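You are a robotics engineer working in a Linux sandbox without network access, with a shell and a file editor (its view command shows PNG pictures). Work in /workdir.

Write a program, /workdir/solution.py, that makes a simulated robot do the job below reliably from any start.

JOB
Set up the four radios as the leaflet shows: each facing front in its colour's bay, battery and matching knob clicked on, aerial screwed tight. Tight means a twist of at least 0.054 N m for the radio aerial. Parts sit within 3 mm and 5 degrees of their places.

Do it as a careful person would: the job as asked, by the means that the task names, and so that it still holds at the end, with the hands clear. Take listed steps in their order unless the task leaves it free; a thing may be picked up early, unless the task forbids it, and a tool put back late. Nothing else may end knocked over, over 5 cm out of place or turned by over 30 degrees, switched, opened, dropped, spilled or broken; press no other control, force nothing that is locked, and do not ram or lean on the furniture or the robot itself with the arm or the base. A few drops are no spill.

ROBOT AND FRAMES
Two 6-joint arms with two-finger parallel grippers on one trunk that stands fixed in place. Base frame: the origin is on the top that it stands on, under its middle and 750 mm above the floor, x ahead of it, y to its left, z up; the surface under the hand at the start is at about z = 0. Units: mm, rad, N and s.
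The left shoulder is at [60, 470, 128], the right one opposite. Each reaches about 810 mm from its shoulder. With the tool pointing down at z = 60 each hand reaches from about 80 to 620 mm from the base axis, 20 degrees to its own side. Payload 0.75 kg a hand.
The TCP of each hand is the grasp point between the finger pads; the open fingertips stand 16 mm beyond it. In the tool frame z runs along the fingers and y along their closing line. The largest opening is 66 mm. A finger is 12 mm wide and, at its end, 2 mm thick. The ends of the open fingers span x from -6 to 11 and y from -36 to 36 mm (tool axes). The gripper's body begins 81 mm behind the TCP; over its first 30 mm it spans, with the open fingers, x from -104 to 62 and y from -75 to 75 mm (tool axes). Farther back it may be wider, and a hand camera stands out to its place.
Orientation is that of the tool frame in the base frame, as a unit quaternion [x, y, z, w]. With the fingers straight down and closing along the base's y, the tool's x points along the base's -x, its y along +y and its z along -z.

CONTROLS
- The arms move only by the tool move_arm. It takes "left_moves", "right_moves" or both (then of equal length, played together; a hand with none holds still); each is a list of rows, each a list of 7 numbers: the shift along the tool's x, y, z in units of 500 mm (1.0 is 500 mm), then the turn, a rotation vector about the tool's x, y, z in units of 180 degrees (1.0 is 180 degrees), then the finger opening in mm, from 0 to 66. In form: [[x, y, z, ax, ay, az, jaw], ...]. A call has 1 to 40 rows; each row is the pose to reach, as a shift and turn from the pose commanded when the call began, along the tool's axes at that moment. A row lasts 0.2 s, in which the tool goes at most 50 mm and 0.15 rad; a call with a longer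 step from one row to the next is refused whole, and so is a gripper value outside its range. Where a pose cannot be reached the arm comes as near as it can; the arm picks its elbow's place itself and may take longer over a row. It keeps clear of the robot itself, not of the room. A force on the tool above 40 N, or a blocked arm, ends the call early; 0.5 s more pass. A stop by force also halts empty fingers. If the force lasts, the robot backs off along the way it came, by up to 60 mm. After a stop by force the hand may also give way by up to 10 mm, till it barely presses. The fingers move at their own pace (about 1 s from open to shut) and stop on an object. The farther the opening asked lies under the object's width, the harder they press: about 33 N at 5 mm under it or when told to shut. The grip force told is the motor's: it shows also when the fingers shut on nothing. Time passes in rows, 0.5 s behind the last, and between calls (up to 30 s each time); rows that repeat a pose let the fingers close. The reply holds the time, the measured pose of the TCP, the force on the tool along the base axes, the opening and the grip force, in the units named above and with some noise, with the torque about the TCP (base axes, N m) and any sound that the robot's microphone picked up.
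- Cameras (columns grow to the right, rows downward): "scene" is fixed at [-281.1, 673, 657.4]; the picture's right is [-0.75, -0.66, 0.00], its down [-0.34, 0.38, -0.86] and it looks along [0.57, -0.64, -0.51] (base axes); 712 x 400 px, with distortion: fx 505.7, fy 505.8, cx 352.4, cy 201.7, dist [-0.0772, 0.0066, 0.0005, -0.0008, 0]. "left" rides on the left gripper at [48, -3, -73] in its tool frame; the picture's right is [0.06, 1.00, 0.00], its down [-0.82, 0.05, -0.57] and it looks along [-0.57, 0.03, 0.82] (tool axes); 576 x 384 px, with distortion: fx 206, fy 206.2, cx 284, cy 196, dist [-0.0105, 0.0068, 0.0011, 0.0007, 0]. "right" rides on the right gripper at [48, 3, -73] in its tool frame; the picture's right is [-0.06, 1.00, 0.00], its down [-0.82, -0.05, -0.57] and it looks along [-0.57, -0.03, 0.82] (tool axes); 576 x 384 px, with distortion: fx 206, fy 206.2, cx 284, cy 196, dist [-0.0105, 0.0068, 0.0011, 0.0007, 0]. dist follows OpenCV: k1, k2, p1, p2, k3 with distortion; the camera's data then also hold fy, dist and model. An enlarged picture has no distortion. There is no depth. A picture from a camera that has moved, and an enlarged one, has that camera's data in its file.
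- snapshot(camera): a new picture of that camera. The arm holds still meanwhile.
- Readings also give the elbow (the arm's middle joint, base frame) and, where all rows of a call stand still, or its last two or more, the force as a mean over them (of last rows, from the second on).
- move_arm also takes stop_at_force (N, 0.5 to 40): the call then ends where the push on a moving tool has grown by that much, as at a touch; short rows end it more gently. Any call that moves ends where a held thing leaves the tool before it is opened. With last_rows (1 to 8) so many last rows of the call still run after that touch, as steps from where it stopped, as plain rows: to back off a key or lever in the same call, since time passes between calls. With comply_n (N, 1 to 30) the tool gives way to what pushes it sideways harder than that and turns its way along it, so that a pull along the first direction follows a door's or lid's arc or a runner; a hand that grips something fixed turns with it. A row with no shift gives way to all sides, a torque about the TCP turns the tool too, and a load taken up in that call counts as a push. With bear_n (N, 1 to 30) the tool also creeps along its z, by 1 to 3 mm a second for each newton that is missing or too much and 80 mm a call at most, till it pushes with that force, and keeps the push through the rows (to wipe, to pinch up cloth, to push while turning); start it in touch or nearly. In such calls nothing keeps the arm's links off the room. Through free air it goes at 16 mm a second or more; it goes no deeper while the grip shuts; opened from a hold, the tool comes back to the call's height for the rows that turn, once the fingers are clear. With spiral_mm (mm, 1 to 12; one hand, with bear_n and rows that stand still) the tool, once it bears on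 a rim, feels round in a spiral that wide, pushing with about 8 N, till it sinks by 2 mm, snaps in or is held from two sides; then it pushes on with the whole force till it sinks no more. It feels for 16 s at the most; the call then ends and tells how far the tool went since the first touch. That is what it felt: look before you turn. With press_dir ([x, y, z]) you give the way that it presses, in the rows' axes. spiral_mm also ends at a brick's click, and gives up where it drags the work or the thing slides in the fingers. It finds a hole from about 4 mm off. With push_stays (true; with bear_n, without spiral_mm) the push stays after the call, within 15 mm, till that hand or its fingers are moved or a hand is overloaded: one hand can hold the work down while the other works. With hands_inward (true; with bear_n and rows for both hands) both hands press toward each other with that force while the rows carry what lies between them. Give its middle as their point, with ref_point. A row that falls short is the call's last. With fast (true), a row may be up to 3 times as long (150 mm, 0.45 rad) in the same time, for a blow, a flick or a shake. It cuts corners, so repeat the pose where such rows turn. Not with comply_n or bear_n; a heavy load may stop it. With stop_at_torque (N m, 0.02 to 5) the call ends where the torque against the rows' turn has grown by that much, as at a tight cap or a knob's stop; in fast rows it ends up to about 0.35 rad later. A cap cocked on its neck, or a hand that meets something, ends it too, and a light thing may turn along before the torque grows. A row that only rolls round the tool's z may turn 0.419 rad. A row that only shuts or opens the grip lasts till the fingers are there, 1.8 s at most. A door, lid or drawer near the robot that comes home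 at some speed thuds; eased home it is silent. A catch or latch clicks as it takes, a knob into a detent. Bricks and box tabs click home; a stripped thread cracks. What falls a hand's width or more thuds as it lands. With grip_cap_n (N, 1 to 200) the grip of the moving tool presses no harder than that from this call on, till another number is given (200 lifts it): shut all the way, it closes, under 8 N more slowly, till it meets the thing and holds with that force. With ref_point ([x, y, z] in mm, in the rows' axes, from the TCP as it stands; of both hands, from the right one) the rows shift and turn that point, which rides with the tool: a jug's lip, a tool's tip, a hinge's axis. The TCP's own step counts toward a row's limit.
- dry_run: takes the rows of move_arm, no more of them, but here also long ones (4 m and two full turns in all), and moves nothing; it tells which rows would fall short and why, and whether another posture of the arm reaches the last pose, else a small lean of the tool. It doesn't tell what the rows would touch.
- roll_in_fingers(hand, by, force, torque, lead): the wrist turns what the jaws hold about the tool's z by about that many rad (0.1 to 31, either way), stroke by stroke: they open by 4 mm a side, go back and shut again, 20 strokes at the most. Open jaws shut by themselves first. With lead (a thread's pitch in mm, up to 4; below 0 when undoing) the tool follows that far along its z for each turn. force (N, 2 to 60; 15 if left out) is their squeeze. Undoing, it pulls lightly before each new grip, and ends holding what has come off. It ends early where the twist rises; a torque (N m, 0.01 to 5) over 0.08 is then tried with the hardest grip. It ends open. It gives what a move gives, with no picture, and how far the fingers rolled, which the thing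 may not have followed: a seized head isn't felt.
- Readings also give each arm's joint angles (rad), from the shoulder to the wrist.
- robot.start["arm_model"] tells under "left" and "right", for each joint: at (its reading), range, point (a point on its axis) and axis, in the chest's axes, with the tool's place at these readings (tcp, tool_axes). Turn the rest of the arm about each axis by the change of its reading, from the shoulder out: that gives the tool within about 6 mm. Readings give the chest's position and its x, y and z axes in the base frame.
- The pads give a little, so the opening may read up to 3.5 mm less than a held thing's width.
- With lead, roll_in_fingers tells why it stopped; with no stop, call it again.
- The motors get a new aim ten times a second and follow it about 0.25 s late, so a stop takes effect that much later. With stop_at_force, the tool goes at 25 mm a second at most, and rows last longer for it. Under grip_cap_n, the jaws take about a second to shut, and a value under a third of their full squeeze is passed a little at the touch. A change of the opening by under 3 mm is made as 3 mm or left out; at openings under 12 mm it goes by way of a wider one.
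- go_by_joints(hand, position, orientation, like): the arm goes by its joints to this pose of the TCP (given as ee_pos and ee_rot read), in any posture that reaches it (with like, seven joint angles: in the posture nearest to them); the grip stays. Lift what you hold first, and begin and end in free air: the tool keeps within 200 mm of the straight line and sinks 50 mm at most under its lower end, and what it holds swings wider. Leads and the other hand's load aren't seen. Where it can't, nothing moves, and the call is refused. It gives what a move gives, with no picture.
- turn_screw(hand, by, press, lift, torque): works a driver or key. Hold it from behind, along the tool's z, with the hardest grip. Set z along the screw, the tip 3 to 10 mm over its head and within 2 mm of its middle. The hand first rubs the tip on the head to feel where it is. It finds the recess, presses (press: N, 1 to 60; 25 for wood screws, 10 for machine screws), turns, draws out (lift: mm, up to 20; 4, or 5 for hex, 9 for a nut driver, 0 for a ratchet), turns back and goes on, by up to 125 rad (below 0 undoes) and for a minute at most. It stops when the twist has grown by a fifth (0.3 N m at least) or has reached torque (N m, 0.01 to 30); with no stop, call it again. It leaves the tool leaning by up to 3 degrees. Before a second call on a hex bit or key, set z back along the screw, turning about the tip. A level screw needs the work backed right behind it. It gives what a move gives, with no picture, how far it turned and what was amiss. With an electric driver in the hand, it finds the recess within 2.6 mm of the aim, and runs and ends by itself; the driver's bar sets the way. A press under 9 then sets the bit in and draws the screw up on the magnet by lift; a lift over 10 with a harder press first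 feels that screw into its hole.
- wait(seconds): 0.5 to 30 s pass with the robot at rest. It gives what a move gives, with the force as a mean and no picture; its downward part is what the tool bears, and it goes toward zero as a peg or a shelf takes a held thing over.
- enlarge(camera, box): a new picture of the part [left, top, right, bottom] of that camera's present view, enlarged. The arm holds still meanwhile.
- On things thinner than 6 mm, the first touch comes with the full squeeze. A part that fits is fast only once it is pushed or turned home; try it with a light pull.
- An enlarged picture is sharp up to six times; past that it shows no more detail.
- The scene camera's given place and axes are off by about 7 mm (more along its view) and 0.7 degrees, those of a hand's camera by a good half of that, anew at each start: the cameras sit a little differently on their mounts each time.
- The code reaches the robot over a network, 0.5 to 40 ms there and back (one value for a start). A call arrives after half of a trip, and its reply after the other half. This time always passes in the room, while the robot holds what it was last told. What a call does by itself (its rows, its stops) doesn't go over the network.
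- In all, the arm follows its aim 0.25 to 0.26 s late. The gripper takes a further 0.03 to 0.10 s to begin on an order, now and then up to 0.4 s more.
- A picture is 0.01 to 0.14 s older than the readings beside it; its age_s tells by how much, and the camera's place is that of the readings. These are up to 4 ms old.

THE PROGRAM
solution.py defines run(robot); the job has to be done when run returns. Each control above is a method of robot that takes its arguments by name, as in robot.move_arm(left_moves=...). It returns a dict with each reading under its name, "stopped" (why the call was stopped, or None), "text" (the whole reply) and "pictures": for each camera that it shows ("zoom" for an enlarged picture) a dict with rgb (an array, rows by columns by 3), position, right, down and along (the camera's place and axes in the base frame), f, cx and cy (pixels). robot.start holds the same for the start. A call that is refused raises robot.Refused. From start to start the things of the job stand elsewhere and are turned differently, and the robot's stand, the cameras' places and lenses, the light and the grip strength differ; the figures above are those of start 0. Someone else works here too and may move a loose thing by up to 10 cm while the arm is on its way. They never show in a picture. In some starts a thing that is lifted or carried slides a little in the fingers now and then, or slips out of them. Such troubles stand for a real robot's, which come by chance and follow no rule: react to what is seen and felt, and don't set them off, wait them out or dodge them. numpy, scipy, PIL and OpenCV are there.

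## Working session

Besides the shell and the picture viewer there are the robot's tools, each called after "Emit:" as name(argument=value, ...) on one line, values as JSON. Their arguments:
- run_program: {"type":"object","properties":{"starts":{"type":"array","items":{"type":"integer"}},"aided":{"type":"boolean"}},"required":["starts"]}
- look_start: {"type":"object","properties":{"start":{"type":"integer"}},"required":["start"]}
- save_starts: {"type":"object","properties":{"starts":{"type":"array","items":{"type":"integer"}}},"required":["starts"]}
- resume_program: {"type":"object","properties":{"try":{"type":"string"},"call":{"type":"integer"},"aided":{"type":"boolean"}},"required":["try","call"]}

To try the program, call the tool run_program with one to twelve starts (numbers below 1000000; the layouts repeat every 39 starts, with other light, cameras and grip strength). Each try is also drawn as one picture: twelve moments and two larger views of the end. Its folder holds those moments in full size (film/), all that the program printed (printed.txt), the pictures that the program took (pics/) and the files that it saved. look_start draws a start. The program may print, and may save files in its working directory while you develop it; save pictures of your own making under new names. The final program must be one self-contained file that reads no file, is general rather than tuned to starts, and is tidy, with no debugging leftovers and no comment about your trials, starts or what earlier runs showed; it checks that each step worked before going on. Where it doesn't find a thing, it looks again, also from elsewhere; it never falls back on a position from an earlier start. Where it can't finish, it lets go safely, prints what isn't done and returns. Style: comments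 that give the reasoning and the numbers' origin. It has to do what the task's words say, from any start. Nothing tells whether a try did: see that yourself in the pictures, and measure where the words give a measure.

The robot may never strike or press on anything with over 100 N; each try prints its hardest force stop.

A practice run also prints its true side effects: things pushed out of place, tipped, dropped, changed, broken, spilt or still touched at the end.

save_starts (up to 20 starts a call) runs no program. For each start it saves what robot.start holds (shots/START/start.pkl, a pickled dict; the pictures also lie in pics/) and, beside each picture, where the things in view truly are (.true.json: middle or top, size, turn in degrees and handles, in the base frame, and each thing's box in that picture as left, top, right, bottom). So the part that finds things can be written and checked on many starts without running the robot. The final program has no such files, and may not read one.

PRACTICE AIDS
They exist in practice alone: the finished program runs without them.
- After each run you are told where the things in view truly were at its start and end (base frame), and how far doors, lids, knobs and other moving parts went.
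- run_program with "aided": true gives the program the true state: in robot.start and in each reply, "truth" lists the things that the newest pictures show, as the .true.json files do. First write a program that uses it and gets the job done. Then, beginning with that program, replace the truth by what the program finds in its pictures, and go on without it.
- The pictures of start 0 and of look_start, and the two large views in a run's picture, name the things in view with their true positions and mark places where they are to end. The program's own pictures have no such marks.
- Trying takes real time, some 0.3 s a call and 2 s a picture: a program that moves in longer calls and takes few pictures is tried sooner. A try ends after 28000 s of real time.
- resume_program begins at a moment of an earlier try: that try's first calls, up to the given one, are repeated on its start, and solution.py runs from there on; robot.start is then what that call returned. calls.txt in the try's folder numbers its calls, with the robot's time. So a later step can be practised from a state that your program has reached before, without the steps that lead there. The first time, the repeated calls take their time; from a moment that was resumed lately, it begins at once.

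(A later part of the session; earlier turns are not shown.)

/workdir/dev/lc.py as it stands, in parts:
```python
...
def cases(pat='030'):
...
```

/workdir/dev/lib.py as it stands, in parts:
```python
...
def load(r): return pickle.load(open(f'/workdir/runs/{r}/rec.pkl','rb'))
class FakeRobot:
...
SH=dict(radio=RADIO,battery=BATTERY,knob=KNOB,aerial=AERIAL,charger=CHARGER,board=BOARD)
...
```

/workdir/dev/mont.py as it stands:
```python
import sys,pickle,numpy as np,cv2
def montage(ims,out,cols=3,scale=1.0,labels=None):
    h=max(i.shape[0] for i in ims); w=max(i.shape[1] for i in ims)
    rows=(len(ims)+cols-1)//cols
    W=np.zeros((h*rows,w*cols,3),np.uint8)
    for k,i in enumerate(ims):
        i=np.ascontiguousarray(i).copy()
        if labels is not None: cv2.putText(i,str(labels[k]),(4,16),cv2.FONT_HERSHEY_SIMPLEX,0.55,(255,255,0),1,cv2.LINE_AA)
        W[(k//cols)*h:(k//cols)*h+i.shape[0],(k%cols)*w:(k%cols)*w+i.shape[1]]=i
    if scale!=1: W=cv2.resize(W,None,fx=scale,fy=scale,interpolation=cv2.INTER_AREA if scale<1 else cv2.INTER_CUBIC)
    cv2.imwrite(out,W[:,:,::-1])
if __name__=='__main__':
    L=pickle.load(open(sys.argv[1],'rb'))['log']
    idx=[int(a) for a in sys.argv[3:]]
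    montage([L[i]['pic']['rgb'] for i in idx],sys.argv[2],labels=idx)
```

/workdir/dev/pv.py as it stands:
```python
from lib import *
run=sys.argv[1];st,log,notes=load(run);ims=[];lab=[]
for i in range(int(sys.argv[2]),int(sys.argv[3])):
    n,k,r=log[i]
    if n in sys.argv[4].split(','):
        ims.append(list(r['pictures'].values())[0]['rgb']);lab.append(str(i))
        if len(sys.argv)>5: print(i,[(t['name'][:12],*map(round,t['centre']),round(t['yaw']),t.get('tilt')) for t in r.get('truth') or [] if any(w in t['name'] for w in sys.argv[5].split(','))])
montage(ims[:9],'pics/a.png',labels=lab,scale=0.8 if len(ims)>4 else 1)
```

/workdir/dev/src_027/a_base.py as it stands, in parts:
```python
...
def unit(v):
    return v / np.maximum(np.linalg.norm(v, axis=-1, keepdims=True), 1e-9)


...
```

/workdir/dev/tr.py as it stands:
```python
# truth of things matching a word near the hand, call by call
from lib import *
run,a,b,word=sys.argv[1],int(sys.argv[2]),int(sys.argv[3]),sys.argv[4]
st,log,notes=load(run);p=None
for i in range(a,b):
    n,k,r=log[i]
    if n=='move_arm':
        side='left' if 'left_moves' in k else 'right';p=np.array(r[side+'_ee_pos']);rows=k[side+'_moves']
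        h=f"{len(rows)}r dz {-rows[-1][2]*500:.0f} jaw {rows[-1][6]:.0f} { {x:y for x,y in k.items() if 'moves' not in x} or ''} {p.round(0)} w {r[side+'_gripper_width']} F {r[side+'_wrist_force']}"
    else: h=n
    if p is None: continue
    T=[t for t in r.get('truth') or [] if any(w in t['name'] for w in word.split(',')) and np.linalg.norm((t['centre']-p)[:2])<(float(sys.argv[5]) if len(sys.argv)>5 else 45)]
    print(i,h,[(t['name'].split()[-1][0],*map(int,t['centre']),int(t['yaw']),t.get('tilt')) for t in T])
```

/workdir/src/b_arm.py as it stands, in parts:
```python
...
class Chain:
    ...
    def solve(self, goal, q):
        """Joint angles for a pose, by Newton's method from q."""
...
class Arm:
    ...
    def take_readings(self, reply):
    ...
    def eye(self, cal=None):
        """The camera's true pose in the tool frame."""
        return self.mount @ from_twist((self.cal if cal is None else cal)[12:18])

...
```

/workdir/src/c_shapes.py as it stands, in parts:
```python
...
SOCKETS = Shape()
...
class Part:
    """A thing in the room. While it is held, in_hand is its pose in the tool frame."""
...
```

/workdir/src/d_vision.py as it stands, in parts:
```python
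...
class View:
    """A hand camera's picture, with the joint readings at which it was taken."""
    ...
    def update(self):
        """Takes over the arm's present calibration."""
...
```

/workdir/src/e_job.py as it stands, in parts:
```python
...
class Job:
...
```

View /workdir/pics/a.png

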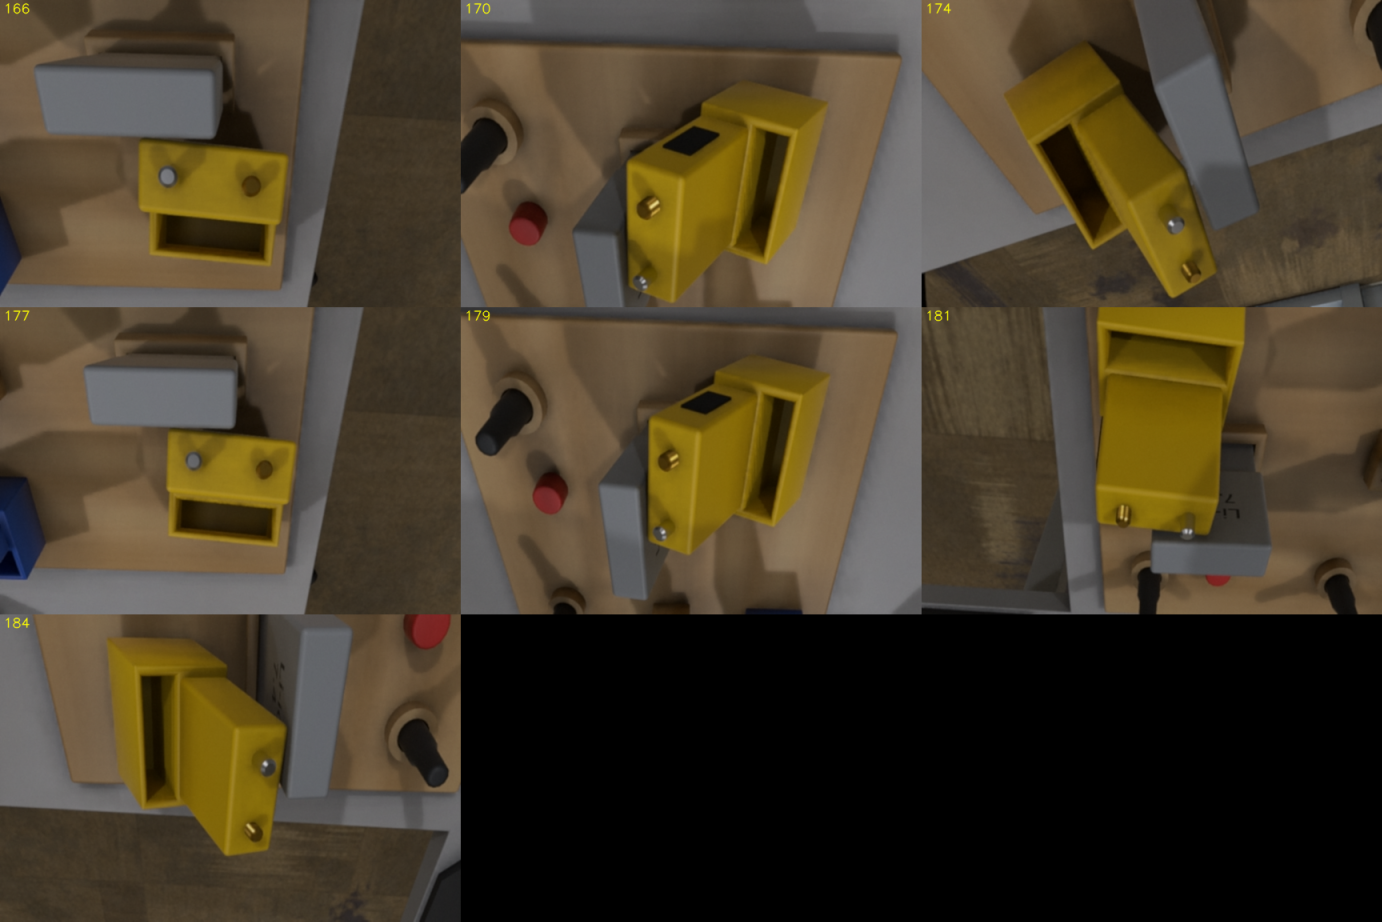

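```bash
cd /workdir/dev; python pv.py 031_start9 595 640 enlarge "battery" | cut -c1-330 | head -4;  cat lc.py ly3.py
```

```text
608 [('radio batter', 281, -183, 64, -89, 0), ('radio batter', 296, 257, 60, -90, 29), ('radio batter', 281, -106, 64, -91, 0), ('radio batter', 297, 193, 59, -90, 14)]
610 [('radio batter', 281, -183, 64, -89, 0), ('radio batter', 296, 257, 60, -90, 29), ('radio batter', 281, -106, 64, -91, 0), ('radio batter', 297, 193, 59, -90, 14)]
612 [('radio batter', 281, -183, 64, -89, 0), ('radio batter', 296, 257, 60, -90, 29), ('radio batter', 281, -106, 64, -91, 0), ('radio batter', 297, 193, 59, -90, 14)]
615 [('radio batter', 281, -183, 64, -89, 0), ('radio batter', 296, 257, 60, -90, 29), ('radio batter', 281, -106, 64, -91, 0), ('radio batter', 297, 193, 59, -90, 14)]
from lib import *
import copy
def cases(pat='030'):
    for d in sorted(glob.glob(f'/workdir/runs/{pat}_*')):
        run=os.path.basename(d);st,log,_=load(run);states=pickle.load(open(d+'/states.pkl','rb'))[1]
        old=[]
        for k,c in enumerate(pickle.load(open(d+'/cases.pkl','rb'))):
            S=pickle.loads(states[c['call']]);job=Job(FakeRobot(st))
            job.parts=[Part(p['name'],SH[p['name']]) for p in S['parts']]
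            for p,dd in zip(job.parts,S['parts']): p.__dict__.update(dd)
            job.charger=job.parts[0]
            for a,dd in zip(job.arms,S['arms']): a.__dict__.update(dd)
            def mk(idx,q,w,side):
                a=job.arms[side=='left'];a.q=q;a.width=w
                return View(a,list(log[idx][2]['pictures'].values())[0])
            part=job.parts[c['part']];best=None
            for v in c['far']:
                for t in log[v[0]][2]['truth']:
                    if part.name in t['name'].split()[-1] and (part.colour or '') in t['name'] and t['centre'][2]>0:
                        if any(np.linalg.norm(apply(o.T,o.shape.height/2*Z)-t['centre'])<14 for o in job.parts if o is not part and o.name==part.name): continue
                        if any(n==part.name and np.linalg.norm(np.subtract(o,t['centre']))<14 for n,o in old): continue
                        d=np.linalg.norm(part.T[:2,3]-t['centre'][:2])
                        if d<260 and (best is None or d<best[0]): best=d,t
            if c['truth']: old.append((part.name,c['truth']['centre']))
            if best is None: continue
            old.append((part.name,best[1]['centre']))
            if not c['truth'] or np.linalg.norm(np.subtract(best[1]['centre'],c['truth']['centre']))>25: c['near']=[]
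            else: best=0,[t for t in log[c['near'][0][0]][2]['truth'] if t['name']==best[1]['name'] and np.linalg.norm(np.subtract(t['centre'],best[1]['centre']))<40][0]
            c['truth']=best[1]
            yield f'{run[9:]}.{k}',job,job.parts[c['part']],[mk(*v) for v in c['far']],[mk(*v) for v in c['near']],c['truth']
from lc import *
import time
def candidates(job,views,part,middle,reach):
    step=3 if part.name=='knob' else 5
    maps=[EdgeMap(v,part,job.parts,0.6*step) for v in views]
    hits=[]
    slides=np.concatenate([lattice(30,step)+z*Z for z in(0,13)])
    for off in lattice(reach,60):
        x,y,_=np.r_[middle,0]+off
        if tint_map(views,part.tint,ground_grid((x,y),36,0),[15*Z]).max()<0.3: continue
        for ring in attitudes(part):
            hits.append(max((sweep(maps,part,shift(x,y,job.level_at((x,y)))@A,slides) for A in ring),key=lambda h:h[0]))
    out=[]
    for s,T in sorted(hits,key=lambda h:-h[0]):
        if all(np.linalg.norm(apply(T,part.shape.middle)-apply(o,part.shape.middle))>25 for _,o in out): out.append((s,T))
    return out
ims=[];lab=[]
for k,(name,job,part,far,near,t) in enumerate(cases()):
    if k%2!=int(sys.argv[1]) or (len(sys.argv)>2 and part.name not in sys.argv[2]): continue
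    t0=time.time();hits=candidates(job,far,part,part.T[:2,3],120)
    d=[np.linalg.norm(apply(T,part.shape.middle)-t['centre']) for s,T in hits]
    rank=next((i for i,x in enumerate(d) if x<22),-1)
    msg=''
    if near and rank>=0:
        m,T=identify(near,part,hits[rank][1],job.parts)
        msg='| near %.2f d %s tilt %.0f'%(m,(apply(T,part.shape.middle)-t['centre']).round(),tilt_of(T)/DEG)
        ims.append(overlay(near[0],[(part,T)],job.parts)[:,96:480]);lab.append(name)
    ff=[fit_pose(far,part,T,job.parts)[0] for s,T in hits[:5]]
    print(name,part.name,'tilt',t['tilt'],'z',t['centre'][2],'dist %.0f'%np.linalg.norm(part.T[:2,3]-t['centre'][:2]),'rank',rank,'%.2f d %.0f'%(hits[rank][0],d[rank]) if rank>=0 else '','false %.2f'%max([h[0] for h,x in zip(hits,d) if x>35]+[0]),np.round(ff,2),msg,'%.0fs'%(time.time()-t0),flush=True)
pickle.dump((ims,lab),open(f'/tmp/ims{sys.argv[1]}.pkl','wb'))
```

View /workdir/pics/a.png

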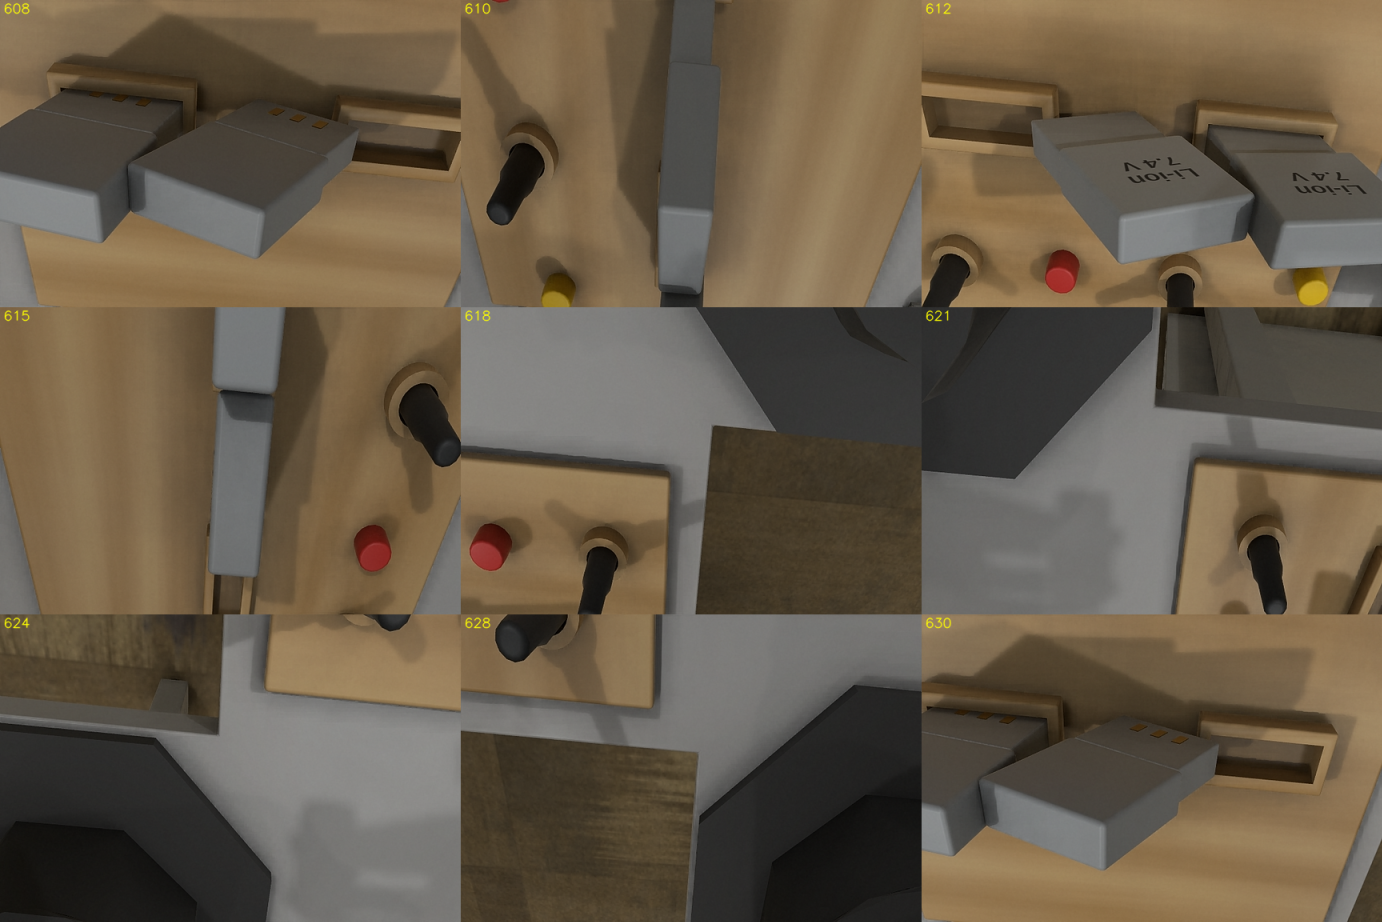

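```bash
cd /workdir/dev; python tr.py 031_start3 640 664 "blue channel" 200 | cut -c1-220; grep -n "MISHAP\|TURN\|FOUND\|DROP\|IDENT\|install\|left the\|thud" ../runs/031_start4/log.txt | grep -v "stopped on" | cut -c1-170 | sed -n 14,60p
```

```text
640 6r dz 26 jaw 0  [ 194. -239.   59.] w 15.8 F [-0.5, 0.3, -3.2] [('k', 192, -230, 51, -163, 88)]
641 enlarge [('k', 192, -230, 51, -163, 88)]
642 7r dz 78 jaw 0  [ 197. -240.  160.] w 15.8 F [0.4, -0.1, -2.2] [('k', 195, -230, 154, -164, 88)]
643 38r dz -99 jaw 0  [174. -98. 163.] w 15.8 F [-1.5, -2.5, 0.1] [('k', 172, -90, 155, 63, 1)]
644 9r dz -90 jaw 0  [169. -98.  38.] w 15.8 F [0.8, 0.5, 1.2] [('k', 166, -91, 28, 64, 1)]
645 enlarge [('k', 166, -91, 28, 64, 1)]
646 2r dz -3 jaw 0  [173. -97.  31.] w 15.8 F [-0.1, 0.7, 1.2] [('k', 170, -90, 20, 63, 1)]
647 1r dz -1 jaw 0  [172. -98.  28.] w 15.8 F [-0.7, 0.2, 2.5] [('k', 169, -92, 18, 63, 1)]
648 1r dz -2 jaw 0  [172. -98.  25.] w 15.8 F [0.1, 0.0, 1.6] [('k', 169, -92, 14, 63, 1)]
649 1r dz -2 jaw 0  [172. -98.  23.] w 15.8 F [0.5, -0.6, 2.0] [('k', 169, -92, 12, 63, 1)]
650 1r dz -2 jaw 0  [172. -98.  20.] w 15.8 F [-1.1, -0.9, 3.0] [('k', 169, -92, 9, 63, 1)]
651 1r dz -2 jaw 0  [173. -97.  20.] w 15.8 F [-0.5, -1.7, 6.1] [('k', 170, -90, 9, 63, 1)]
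652 1r dz -3 jaw 0  [173. -96.  20.] w 15.8 F [-2.5, -4.0, 14.4] [('k', 170, -90, 9, 63, 1)]
653 1r dz -2 jaw 0  [173. -96.  20.] w 15.8 F [-0.7, -9.1, 19.6] [('k', 170, -90, 9, 63, 1)]
654 1r dz 14 jaw 0  [174. -86.  28.] w 15.8 F [-0.2, -1.1, -2.0] [('k', 171, -80, 18, 63, 3)]
655 2r dz -0 jaw 30  [174. -85.  30.] w 29.8 F [-0.9, -0.6, -1.3] [('k', 169, -77, 9, 62, 0)]
656 3r dz 21 jaw 30  [177. -80.  63.] w 29.8 F [-1.2, -0.1, -3.1] [('k', 169, -77, 9, 62, 0)]
657 2r dz -0 jaw 66  [177. -80.  64.] w 65.7 F [0.2, 1.1, -1.8] [('k', 169, -77, 9, 62, 0)]
658 7r dz 58 jaw 66  [176. -82. 159.] w 65.7 F [0.7, -0.1, -2.2] [('k', 169, -77, 9, 62, 0)]
659 18r dz 2 jaw 66  [175. -90. 166.] w 65.7 F [-1.0, -3.3, -1.0] [('k', 169, -77, 9, 62, 0)]
660 8r dz -117 jaw 66  [175. -94.  53.] w 65.7 F [-0.9, 0.6, 0.6] [('k', 219, -46, 9, 63, 0)]
661 enlarge [('k', 219, -46, 9, 63, 0)]
662 2r dz -0 jaw 66  [175. -94.  52.] w 65.7 F [0.5, -0.1, 1.3] [('k', 219, -46, 9, 63, 0)]
663 7r dz 69 jaw 66  [175. -93. 104.] w 65.7 F [-0.1, 0.4, -1.8] [('k', 219, -46, 9, 63, 0)]
146:[391] install battery blue radio
169:[437] install battery red radio
192:[484] install battery yellow radio
197:[498] DROP battery
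198:[499]   MISHAP the battery is not where it was __init__ dropped
199:[524]   IDENT 4 views merit 1.00 [278.2 324.9  27. ] tilt 91
200:[524]   FOUND AGAIN battery [278.2 324.9  27. ] tilt 91 yaw -175 buried 0.0
201:[524]   TURN battery left merit 6.7 open 66 pick z [ 3.5 -1.4 -9.3] x up -0.16 goal [122.   65.2   8.5] tilt 90 z [-0.8 -1.4 -9.9]
208:[556]   TURN battery left merit 13.6 open 66 pick z [-3.2 -5.6 -7.7] x up -0.64 goal [145. 105.   0.] tilt 0 z [ 6.6 -3.8 -6.4]
238:[641] install green knob green radio
243:[656] DROP green knob
244:[657]   MISHAP the green knob is not where it was __init__ dropped
245:[678]   IDENT 4 views merit 1.06 [ 244.7 -418.5   20.9] tilt 87
246:[678]   FOUND AGAIN green knob [ 244.7 -418.5   20.9] tilt 87 yaw 77 buried 0.0
247:[678]   TURN green knob right merit 15.9 open 30.5 pick z [-6.3  1.4 -7.7] x up 0.64 goal [ 115. -195.    0.] tilt 0 z [ 3.6 -6.4 -6.8]
256:[716]   MISHAP the green knob is not where it was __init__ pick
257:[738]   IDENT 4 views merit 0.94 [  15.  -210.4    8.9] tilt 1
258:[738]   FOUND AGAIN green knob [  15.1 -210.4    8.5] tilt 0 yaw 180 buried 0.0
277:[779] install blue knob blue radio
297:[817] install red knob red radio
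302:[832] DROP red knob
303:[833]   MISHAP the red knob is not where it was __init__ dropped
304:[855]   IDENT 4 views merit 0.96 [155.8 357.6   9.3] tilt 0
305:[855]   FOUND AGAIN red knob [155.8 357.7   8.5] tilt 0 yaw 0 buried 0.0
311:[866]   MISHAP the red knob is not where it was __init__ pick
312:[888]   IDENT 4 views merit 0.96 [155.7 357.6   9.7] tilt 0
313:[888]   FOUND AGAIN red knob [155.8 357.6   8.5] tilt 0 yaw 0 buried 0.0
319:[900]   MISHAP the red knob is not where it was __init__ pick
320:[922]   IDENT 4 views merit 0.95 [155.7 357.7   9.3] tilt 0
321:[922]   FOUND AGAIN red knob [155.7 357.7   8.5] tilt 0 yaw 0 buried 0.0
327:[936]   !! move_arm ['heard: thud', 'stopped in row 9 (left hand): the held thing left the tool; the commanded pose is now the measured one']
328:[936]   MISHAP the red knob is not where it was __init__ dropped
329:[957]   IDENT 4 views merit 0.35 [265.   97.4  36.1] tilt 67
330:[966]   IDENT 4 views merit 0.35 [279.5 129.5  36.2] tilt 71
331:[984]   IDENT 4 views merit 0.39 [263.8  98.4  35.3] tilt 109
332:[993]   IDENT 4 views merit 0.38 [279.2 129.4  36.7] tilt 71
333:[1002]   IDENT 4 views merit 0.65 [331.6 117.9  74.2] tilt 78
334:[1061]   IDENT 3 views merit 1.06 [ 51.2 -63.    8.7] tilt 87
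335:[1061]   FOUND AGAIN red knob [ 51.2 -63.    8.7] tilt 87 yaw -75 buried 0.0
336:[1061]   TURN red knob right merit 13.6 open 30.5 pick z [-6.2 -1.7 -7.7] x up -0.64 goal [ 115. -195.    0.] tilt 0 z [ 6.4 -3.7 -6.8]
370:[1167] install yellow knob yellow radio
389:[1208] install aerial green radio
427:[1280] install aerial blue radio
467:[1346] install aerial red radio
504:[1409] install aerial yellow radio
```

```bash
cd /workdir/dev; cat > ic.py <<'E'
# close-view cases (true and false) from runs with IDENT lines
from lib import *
import re
def job_at(st,states,call):
    S=pickle.loads(states[call]);job=Job(FakeRobot(st))
    job.parts=[Part(p['name'],SH[p['name']]) for p in S['parts']]
    for p,dd in zip(job.parts,S['parts']):
        p.__dict__.update(dd);p.home=None if dd['home'] is None else job.parts[dd['home']]
    job.charger=job.parts[0];job.fixtures+=[Part('holders',SOCKETS,T=b.T) for b in job.parts if b.name=='board']
    for a,dd in zip(job.arms,S['arms']): a.__dict__.update(dd);a.held=None if dd['held'] is None else job.parts[dd['held']]
    return job
def view_at(job,log,i):
    n,k,r=log[i];a=job.arms[k['camera']=='left']
    j=max(j for j in range(i) if log[j][0]=='move_arm' and k['camera']+'_moves' in log[j][1]);a.take_readings(log[j][2])
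    return View(a,list(r['pictures'].values())[0])
def icases(pat):
    for d in sorted(glob.glob(f'/workdir/runs/{pat}*')):
        run=os.path.basename(d);st,log,_=load(run);states=pickle.load(open(d+'/states.pkl','rb'))[1];lost=None
        for line in open(d+'/log.txt'):
            m=re.match(r'\[(\d+)\] +MISHAP the (.*) is not where',line)
            if m:
                c=int(m.group(1))-1;job=job_at(st,states,c)
                j=max(j for j in range(c+1) if log[j][0]=='move_arm');side='left' if 'left_moves' in log[j][1] else 'right'
                lost=min((i for i,p in enumerate(job.parts) if str(p)==m.group(2)),key=lambda i:(job.parts[i].in_hand is None)*np.linalg.norm(job.parts[i].T[:2,3]-log[j][2][side+'_ee_pos'][:2]))
            m=re.match(r'\[(\d+)\] +IDENT (\d) views merit (\S+)',line)
            if m:
                c=int(m.group(1));job=job_at(st,states,c-1);idx=[i for i in range(c) if log[i][0]=='enlarge'][-int(m.group(2)):]
                V=[view_at(job,log,i) for i in idx];part=job.parts[lost]
                if len(V)<2: continue
                A=np.zeros((3,3));b=np.zeros(3)
                for v in V:
                    r=unit(v.T[:3,:3]@np.r_[(v.size/2-v.centre)/v.focal,1]);P=np.eye(3)-np.outer(r,r);A+=P;b+=P@v.T[:3,3]
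                mid=np.linalg.solve(A,b);truth=None
                for t in log[idx[0]][2]['truth']+log[idx[-1]][2]['truth']:
                    if part.name in t['name'].split()[-1] and (part.colour or '') in t['name'] and np.linalg.norm(t['centre']-mid)<45:
                        if not any(np.linalg.norm(o.middle-t['centre'])<22 for o in job.parts if o is not part and o.name==part.name): truth=t
                yield f'{run}.{c}',job,part,V,mid,truth,float(m.group(3))
def all_cases():
    import lc
    for name,job,part,far,near,t in lc.cases():
        if len(near)>1:
            job.fixtures+=[Part('holders',SOCKETS,T=b.T) for b in job.parts if b.name=='board' and len(job.fixtures)<4]
            rng=np.random.default_rng(len(name)+int(abs(t['centre'][0])));yield name,job,part,near,np.array(t['centre'])+rng.uniform(-1,1,3)*(6 if part.shape.is_round else 16),t,0
    yield from icases('031')
    for p in os.environ.get('MORE','').split(): yield from icases(p)
if __name__=='__main__':
    for name,job,part,V,mid,t,m in all_cases(): print(name,part,len(V),mid.round(),t and (np.round(t['centre']),t['tilt']),m)
E
python ic.py
```

```text
1.2 yellow knob 3 [158. 184.   6.] (array([157., 183.,   8.]), 88) 0
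1.3 red knob 3 [138. 154.   7.] (array([134., 157.,   8.]), 88) 0
1.4 battery 3 [ 28. 203.  22.] (array([ 30., 201.,   9.]), 90) 0
1.6 red radio 3 [  87. -193.   24.] (array([  83., -183.,   20.]), 90) 0
2.0 aerial 3 [ 105. -248.    4.] (array([ 101., -250.,    7.]), 90) 0
2.2 red knob 3 [130.  84.   8.] (array([128.,  83.,   8.]), 90) 0
2.3 battery 3 [296. 318.  62.] (array([291., 317.,  58.]), 40) 0
2.5 green radio 3 [ 179. -193.   23.] (array([ 177., -198.,   21.]), 89) 0
3.1 aerial 3 [  98. -184.    3.] (array([ 100., -181.,    7.]), 90) 0
3.2 green knob 3 [ 136. -245.    7.] (array([ 130., -245.,    9.]), 0) 0
3.3 red knob 3 [109. 219.  14.] (array([113., 214.,   9.]), 180) 0
3.4 battery 3 [ 97. 246.  19.] (array([109., 235.,   9.]), 90) 0
3.6 green radio 3 [ 100. -267.   55.] (array([  94., -265.,   54.]), 0) 0
4.0 aerial 3 [ 175. -174.    7.] (array([ 179., -172.,    7.]), 90) 0
4.1 red knob 3 [165. 248.   9.] (array([169., 243.,   8.]), 90) 0
4.2 battery 3 [311. 326.  55.] (array([305., 324.,  44.]), 102) 0
4.3 battery 3 [ 176. -193.   25.] (array([ 167., -208.,   14.]), 82) 0
4.4 blue radio 3 [ 62. 257.  10.] (array([ 60., 241.,  20.]), 90) 0
6.0 aerial 3 [135.  18.   3.] (array([136.,  17.,   7.]), 90) 0
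6.2 red knob 3 [98. 97. 39.] (array([100., 100.,  43.]), 0) 0
6.3 blue knob 3 [ 150. -129.    7.] (array([ 152., -133.,    9.]), 180) 0
6.6 red radio 3 [ 176. -273.   29.] (array([ 184., -268.,   29.]), 90) 0
8.0 aerial 3 [ 283. -331.   17.] (array([ 281., -325.,   16.]), 90) 0
8.2 yellow knob 3 [ 68. -14.   4.] (array([ 63., -16.,   9.]), 90) 0
8.3 green knob 3 [ 232. -139.    4.] (array([ 232., -134.,    9.]), 0) 0
8.4 battery 3 [303. 248.  40.] (array([296., 252.,  55.]), 0) 0
8.6 red radio 3 [ 146. -265.   28.] (array([ 131., -265.,   27.]), 94) 0
9.0 aerial 3 [149. -81.   2.] (array([153., -75.,   7.]), 90) 0
9.2 red knob 3 [117. 238.   3.] (array([123., 233.,   8.]), 88) 0
9.3 battery 3 [146. 229.   6.] (array([154., 217.,   9.]), 90) 0
9.5 red radio 3 [  70. -184.   13.] (array([  70., -178.,   20.]), 90) 0
031_start1.175 yellow radio 3 [307. 351.  42.] (array([319., 341.,  66.]), 25) 0.3
031_start1.185 yellow radio 4 [302. 347.  76.] (array([319., 341.,  66.]), 25) 0.32
031_start1.200 yellow radio 4 [312. 317.  50.] (array([319., 341.,  66.]), 25) 0.24
031_start1.218 yellow radio 4 [304. 345.  76.] (array([319., 341.,  66.]), 25) 0.35
031_start1.323 blue radio 4 [374. 190.  63.] (array([371., 187.,  63.]), 0) 0.88
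031_start1.432 battery 3 [ 349. -309.   18.] (array([ 341., -314.,   24.]), 97) 0.95
031_start3.94 red radio 3 [ 314. -371.   42.] (array([ 327., -374.,   63.]), 0) 0.3
031_start3.104 red radio 4 [ 334. -371.   75.] (array([ 327., -374.,   63.]), 0) 0.87
031_start3.459 battery 4 [298. 371.  69.] (array([297., 372.,  55.]), 0) 0.74
031_start3.624 blue knob 4 [ 191. -234.   17.] (array([ 187., -235.,   17.]), 87) 0.83
031_start3.684 blue knob 4 [224. -47.   8.] (array([219., -46.,   9.]), 0) 0.95
031_start3.760 red knob 4 [230. 335.  18.] (array([230., 336.,  18.]), 0) 0.97
031_start3.883 aerial 4 [ 263. -191.   15.] (array([ 258., -192.,   16.]), 90) 0.95
031_start3.1062 aerial 4 [ 205. -356.   15.] (array([ 199., -358.,   23.]), 109) 0.95
031_start3.1237 aerial 4 [219. 366.  17.] (array([221., 368.,  22.]), 107) 0.48
031_start3.1251 aerial 4 [223. 396.  40.] (array([221., 368.,  22.]), 107) 0.37
031_start3.1267 aerial 4 [303. 371.  16.] None 0.3
031_start3.1293 aerial 4 [219. 370.  17.] (array([221., 368.,  22.]), 107) 0.94
031_start3.1467 aerial 4 [289. 169.  21.] None 0.41
031_start3.1477 aerial 2 [144. 394.   9.] None 0.91
031_start4.119 red radio 2 [142.  61.  52.] (array([137.,  64.,  54.]), 0) 0.91
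031_start4.236 yellow radio 3 [375. 370.  60.] (array([370., 371.,  63.]), 0) 0.91
031_start4.524 battery 4 [276. 323.  38.] (array([274., 326.,  26.]), 90) 1.0
031_start4.678 green knob 4 [ 245. -419.   18.] (array([ 243., -418.,   17.]), 87) 1.06
031_start4.738 green knob 4 [  15. -209.    9.] (array([  13., -210.,    9.]), 0) 0.94
031_start4.855 red knob 4 [155. 358.   7.] (array([152., 358.,   9.]), 0) 0.96
031_start4.888 red knob 4 [155. 358.   8.] (array([152., 358.,   9.]), 0) 0.96
031_start4.922 red knob 4 [155. 358.   7.] (array([152., 358.,   9.]), 0) 0.95
031_start4.957 red knob 4 [266. 101.  42.] None 0.35
031_start4.966 red knob 4 [278. 130.  41.] None 0.35
031_start4.984 red knob 4 [266.  98.  41.] None 0.39
031_start4.993 red knob 4 [276. 128.  42.] None 0.38
031_start4.1002 red knob 4 [329. 119.  55.] None 0.65
031_start4.1061 red knob 3 [ 51. -63.   9.] (array([ 49., -62.,   8.]), 88) 1.06
031_start9.140 green radio 4 [ 373. -304.   59.] (array([ 365., -303.,   63.]), 0) 0.87
031_start9.288 blue radio 4 [372. 192.  60.] (array([362., 194.,  63.]), 0) 0.91
031_start9.395 battery 4 [ 321. -150.   49.] None 0.56
031_start9.404 battery 4 [ 316. -184.   50.] None 0.52
031_start9.415 battery 3 [ 266. -340.   28.] (array([ 259., -334.,   33.]), 103) 0.96
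031_start9.616 battery 4 [308. 247.  46.] (array([296., 257.,  60.]), 29) 0.51
031_start9.629 battery 4 [178. 392.  39.] None 0.35
031_start9.638 battery 4 [303. 272.  51.] (array([296., 257.,  60.]), 29) 0.4
031_start9.656 battery 4 [306. 260.  51.] (array([296., 257.,  60.]), 29) 0.39
031_start9.669 battery 4 [270. 390.  34.] None 0.42
031_start9.682 battery 4 [331. 385.  35.] None 0.6
031_start9.698 battery 2 [315.   2.  37.] None 0.56
031_start9.709 battery 3 [315. -28.  34.] None 0.6
031_start9.714 battery 2 [310.  26.  85.] None 0.48
031_start9.736 battery 4 [241. 390.  37.] None 0.34
031_start9.745 battery 4 [136. 385.  42.] None 0.24
031_start9.757 battery 4 [-54. 260.  39.] None 0.23
031_start9.808 battery 4 [307. 225.  57.] (array([297., 193.,  59.]), 14) 0.69
031_start9.814 battery 3 [317.  50.  50.] None 0.4
031_start9.823 battery 4 [307. 265.  57.] (array([296., 257.,  60.]), 29) 0.43
031_start9.838 battery 2 [315.   6.  36.] None 0.53
031_start9.847 battery 4 [306. 212.  59.] (array([297., 193.,  59.]), 14) 0.5
031_start9.858 battery 3 [315. -29.  35.] None 0.62
031_start9.877 battery 4 [306. 220.  57.] (array([297., 193.,  59.]), 14) 0.7
031_start9.886 battery 4 [306. 255.  64.] (array([296., 257.,  60.]), 29) 0.68
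031_start9.899 battery 4 [261. 390.  34.] None 0.47
031_start9.1004 red knob 3 [259. 317.  15.] (array([247., 317.,  17.]), 90) 1.07
031_start9.1374 aerial 4 [160. 403.   4.] (array([148., 403.,   7.]), 90) 0.69
031_start9.1400 aerial 4 [161. 405.   4.] (array([148., 403.,   7.]), 90) 0.68
031_start9.1414 aerial 3 [175. 440.   2.] None 0.41
031_start9.1440 aerial 4 [160. 405.   4.] (array([148., 403.,   7.]), 90) 0.67
031_start9.1457 aerial 4 [140. 385.  27.] (array([148., 403.,   7.]), 90) 0.4
031_start9.1492 aerial 4 [216.  57.   4.] None 0.49
031_start9.1509 aerial 4 [211.  27.  17.] None 0.35
031_start9.1549 aerial 4 [ 210. -182.   18.] None 0.48
031_start9.1566 aerial 4 [240. -87.  37.] None 0.39
031_start9.1583 aerial 4 [211. -17.  17.] None 0.47
031_start9.1609 aerial 4 [ 250. -230.   17.] None 0.35
031_start9.1626 aerial 4 [ 280. -230.   17.] None 0.73
031_start9.1640 aerial 4 [ 300. -215.   75.] None 0.56
031_start9.1665 aerial 4 [ 210. -201.   17.] None 0.46
031_start9.1746 aerial 4 [247.  95.  16.] None 0.35
031_start9.1763 aerial 4 [ 92. 335.   4.] (array([ 80., 339.,   7.]), 90) 0.97
```

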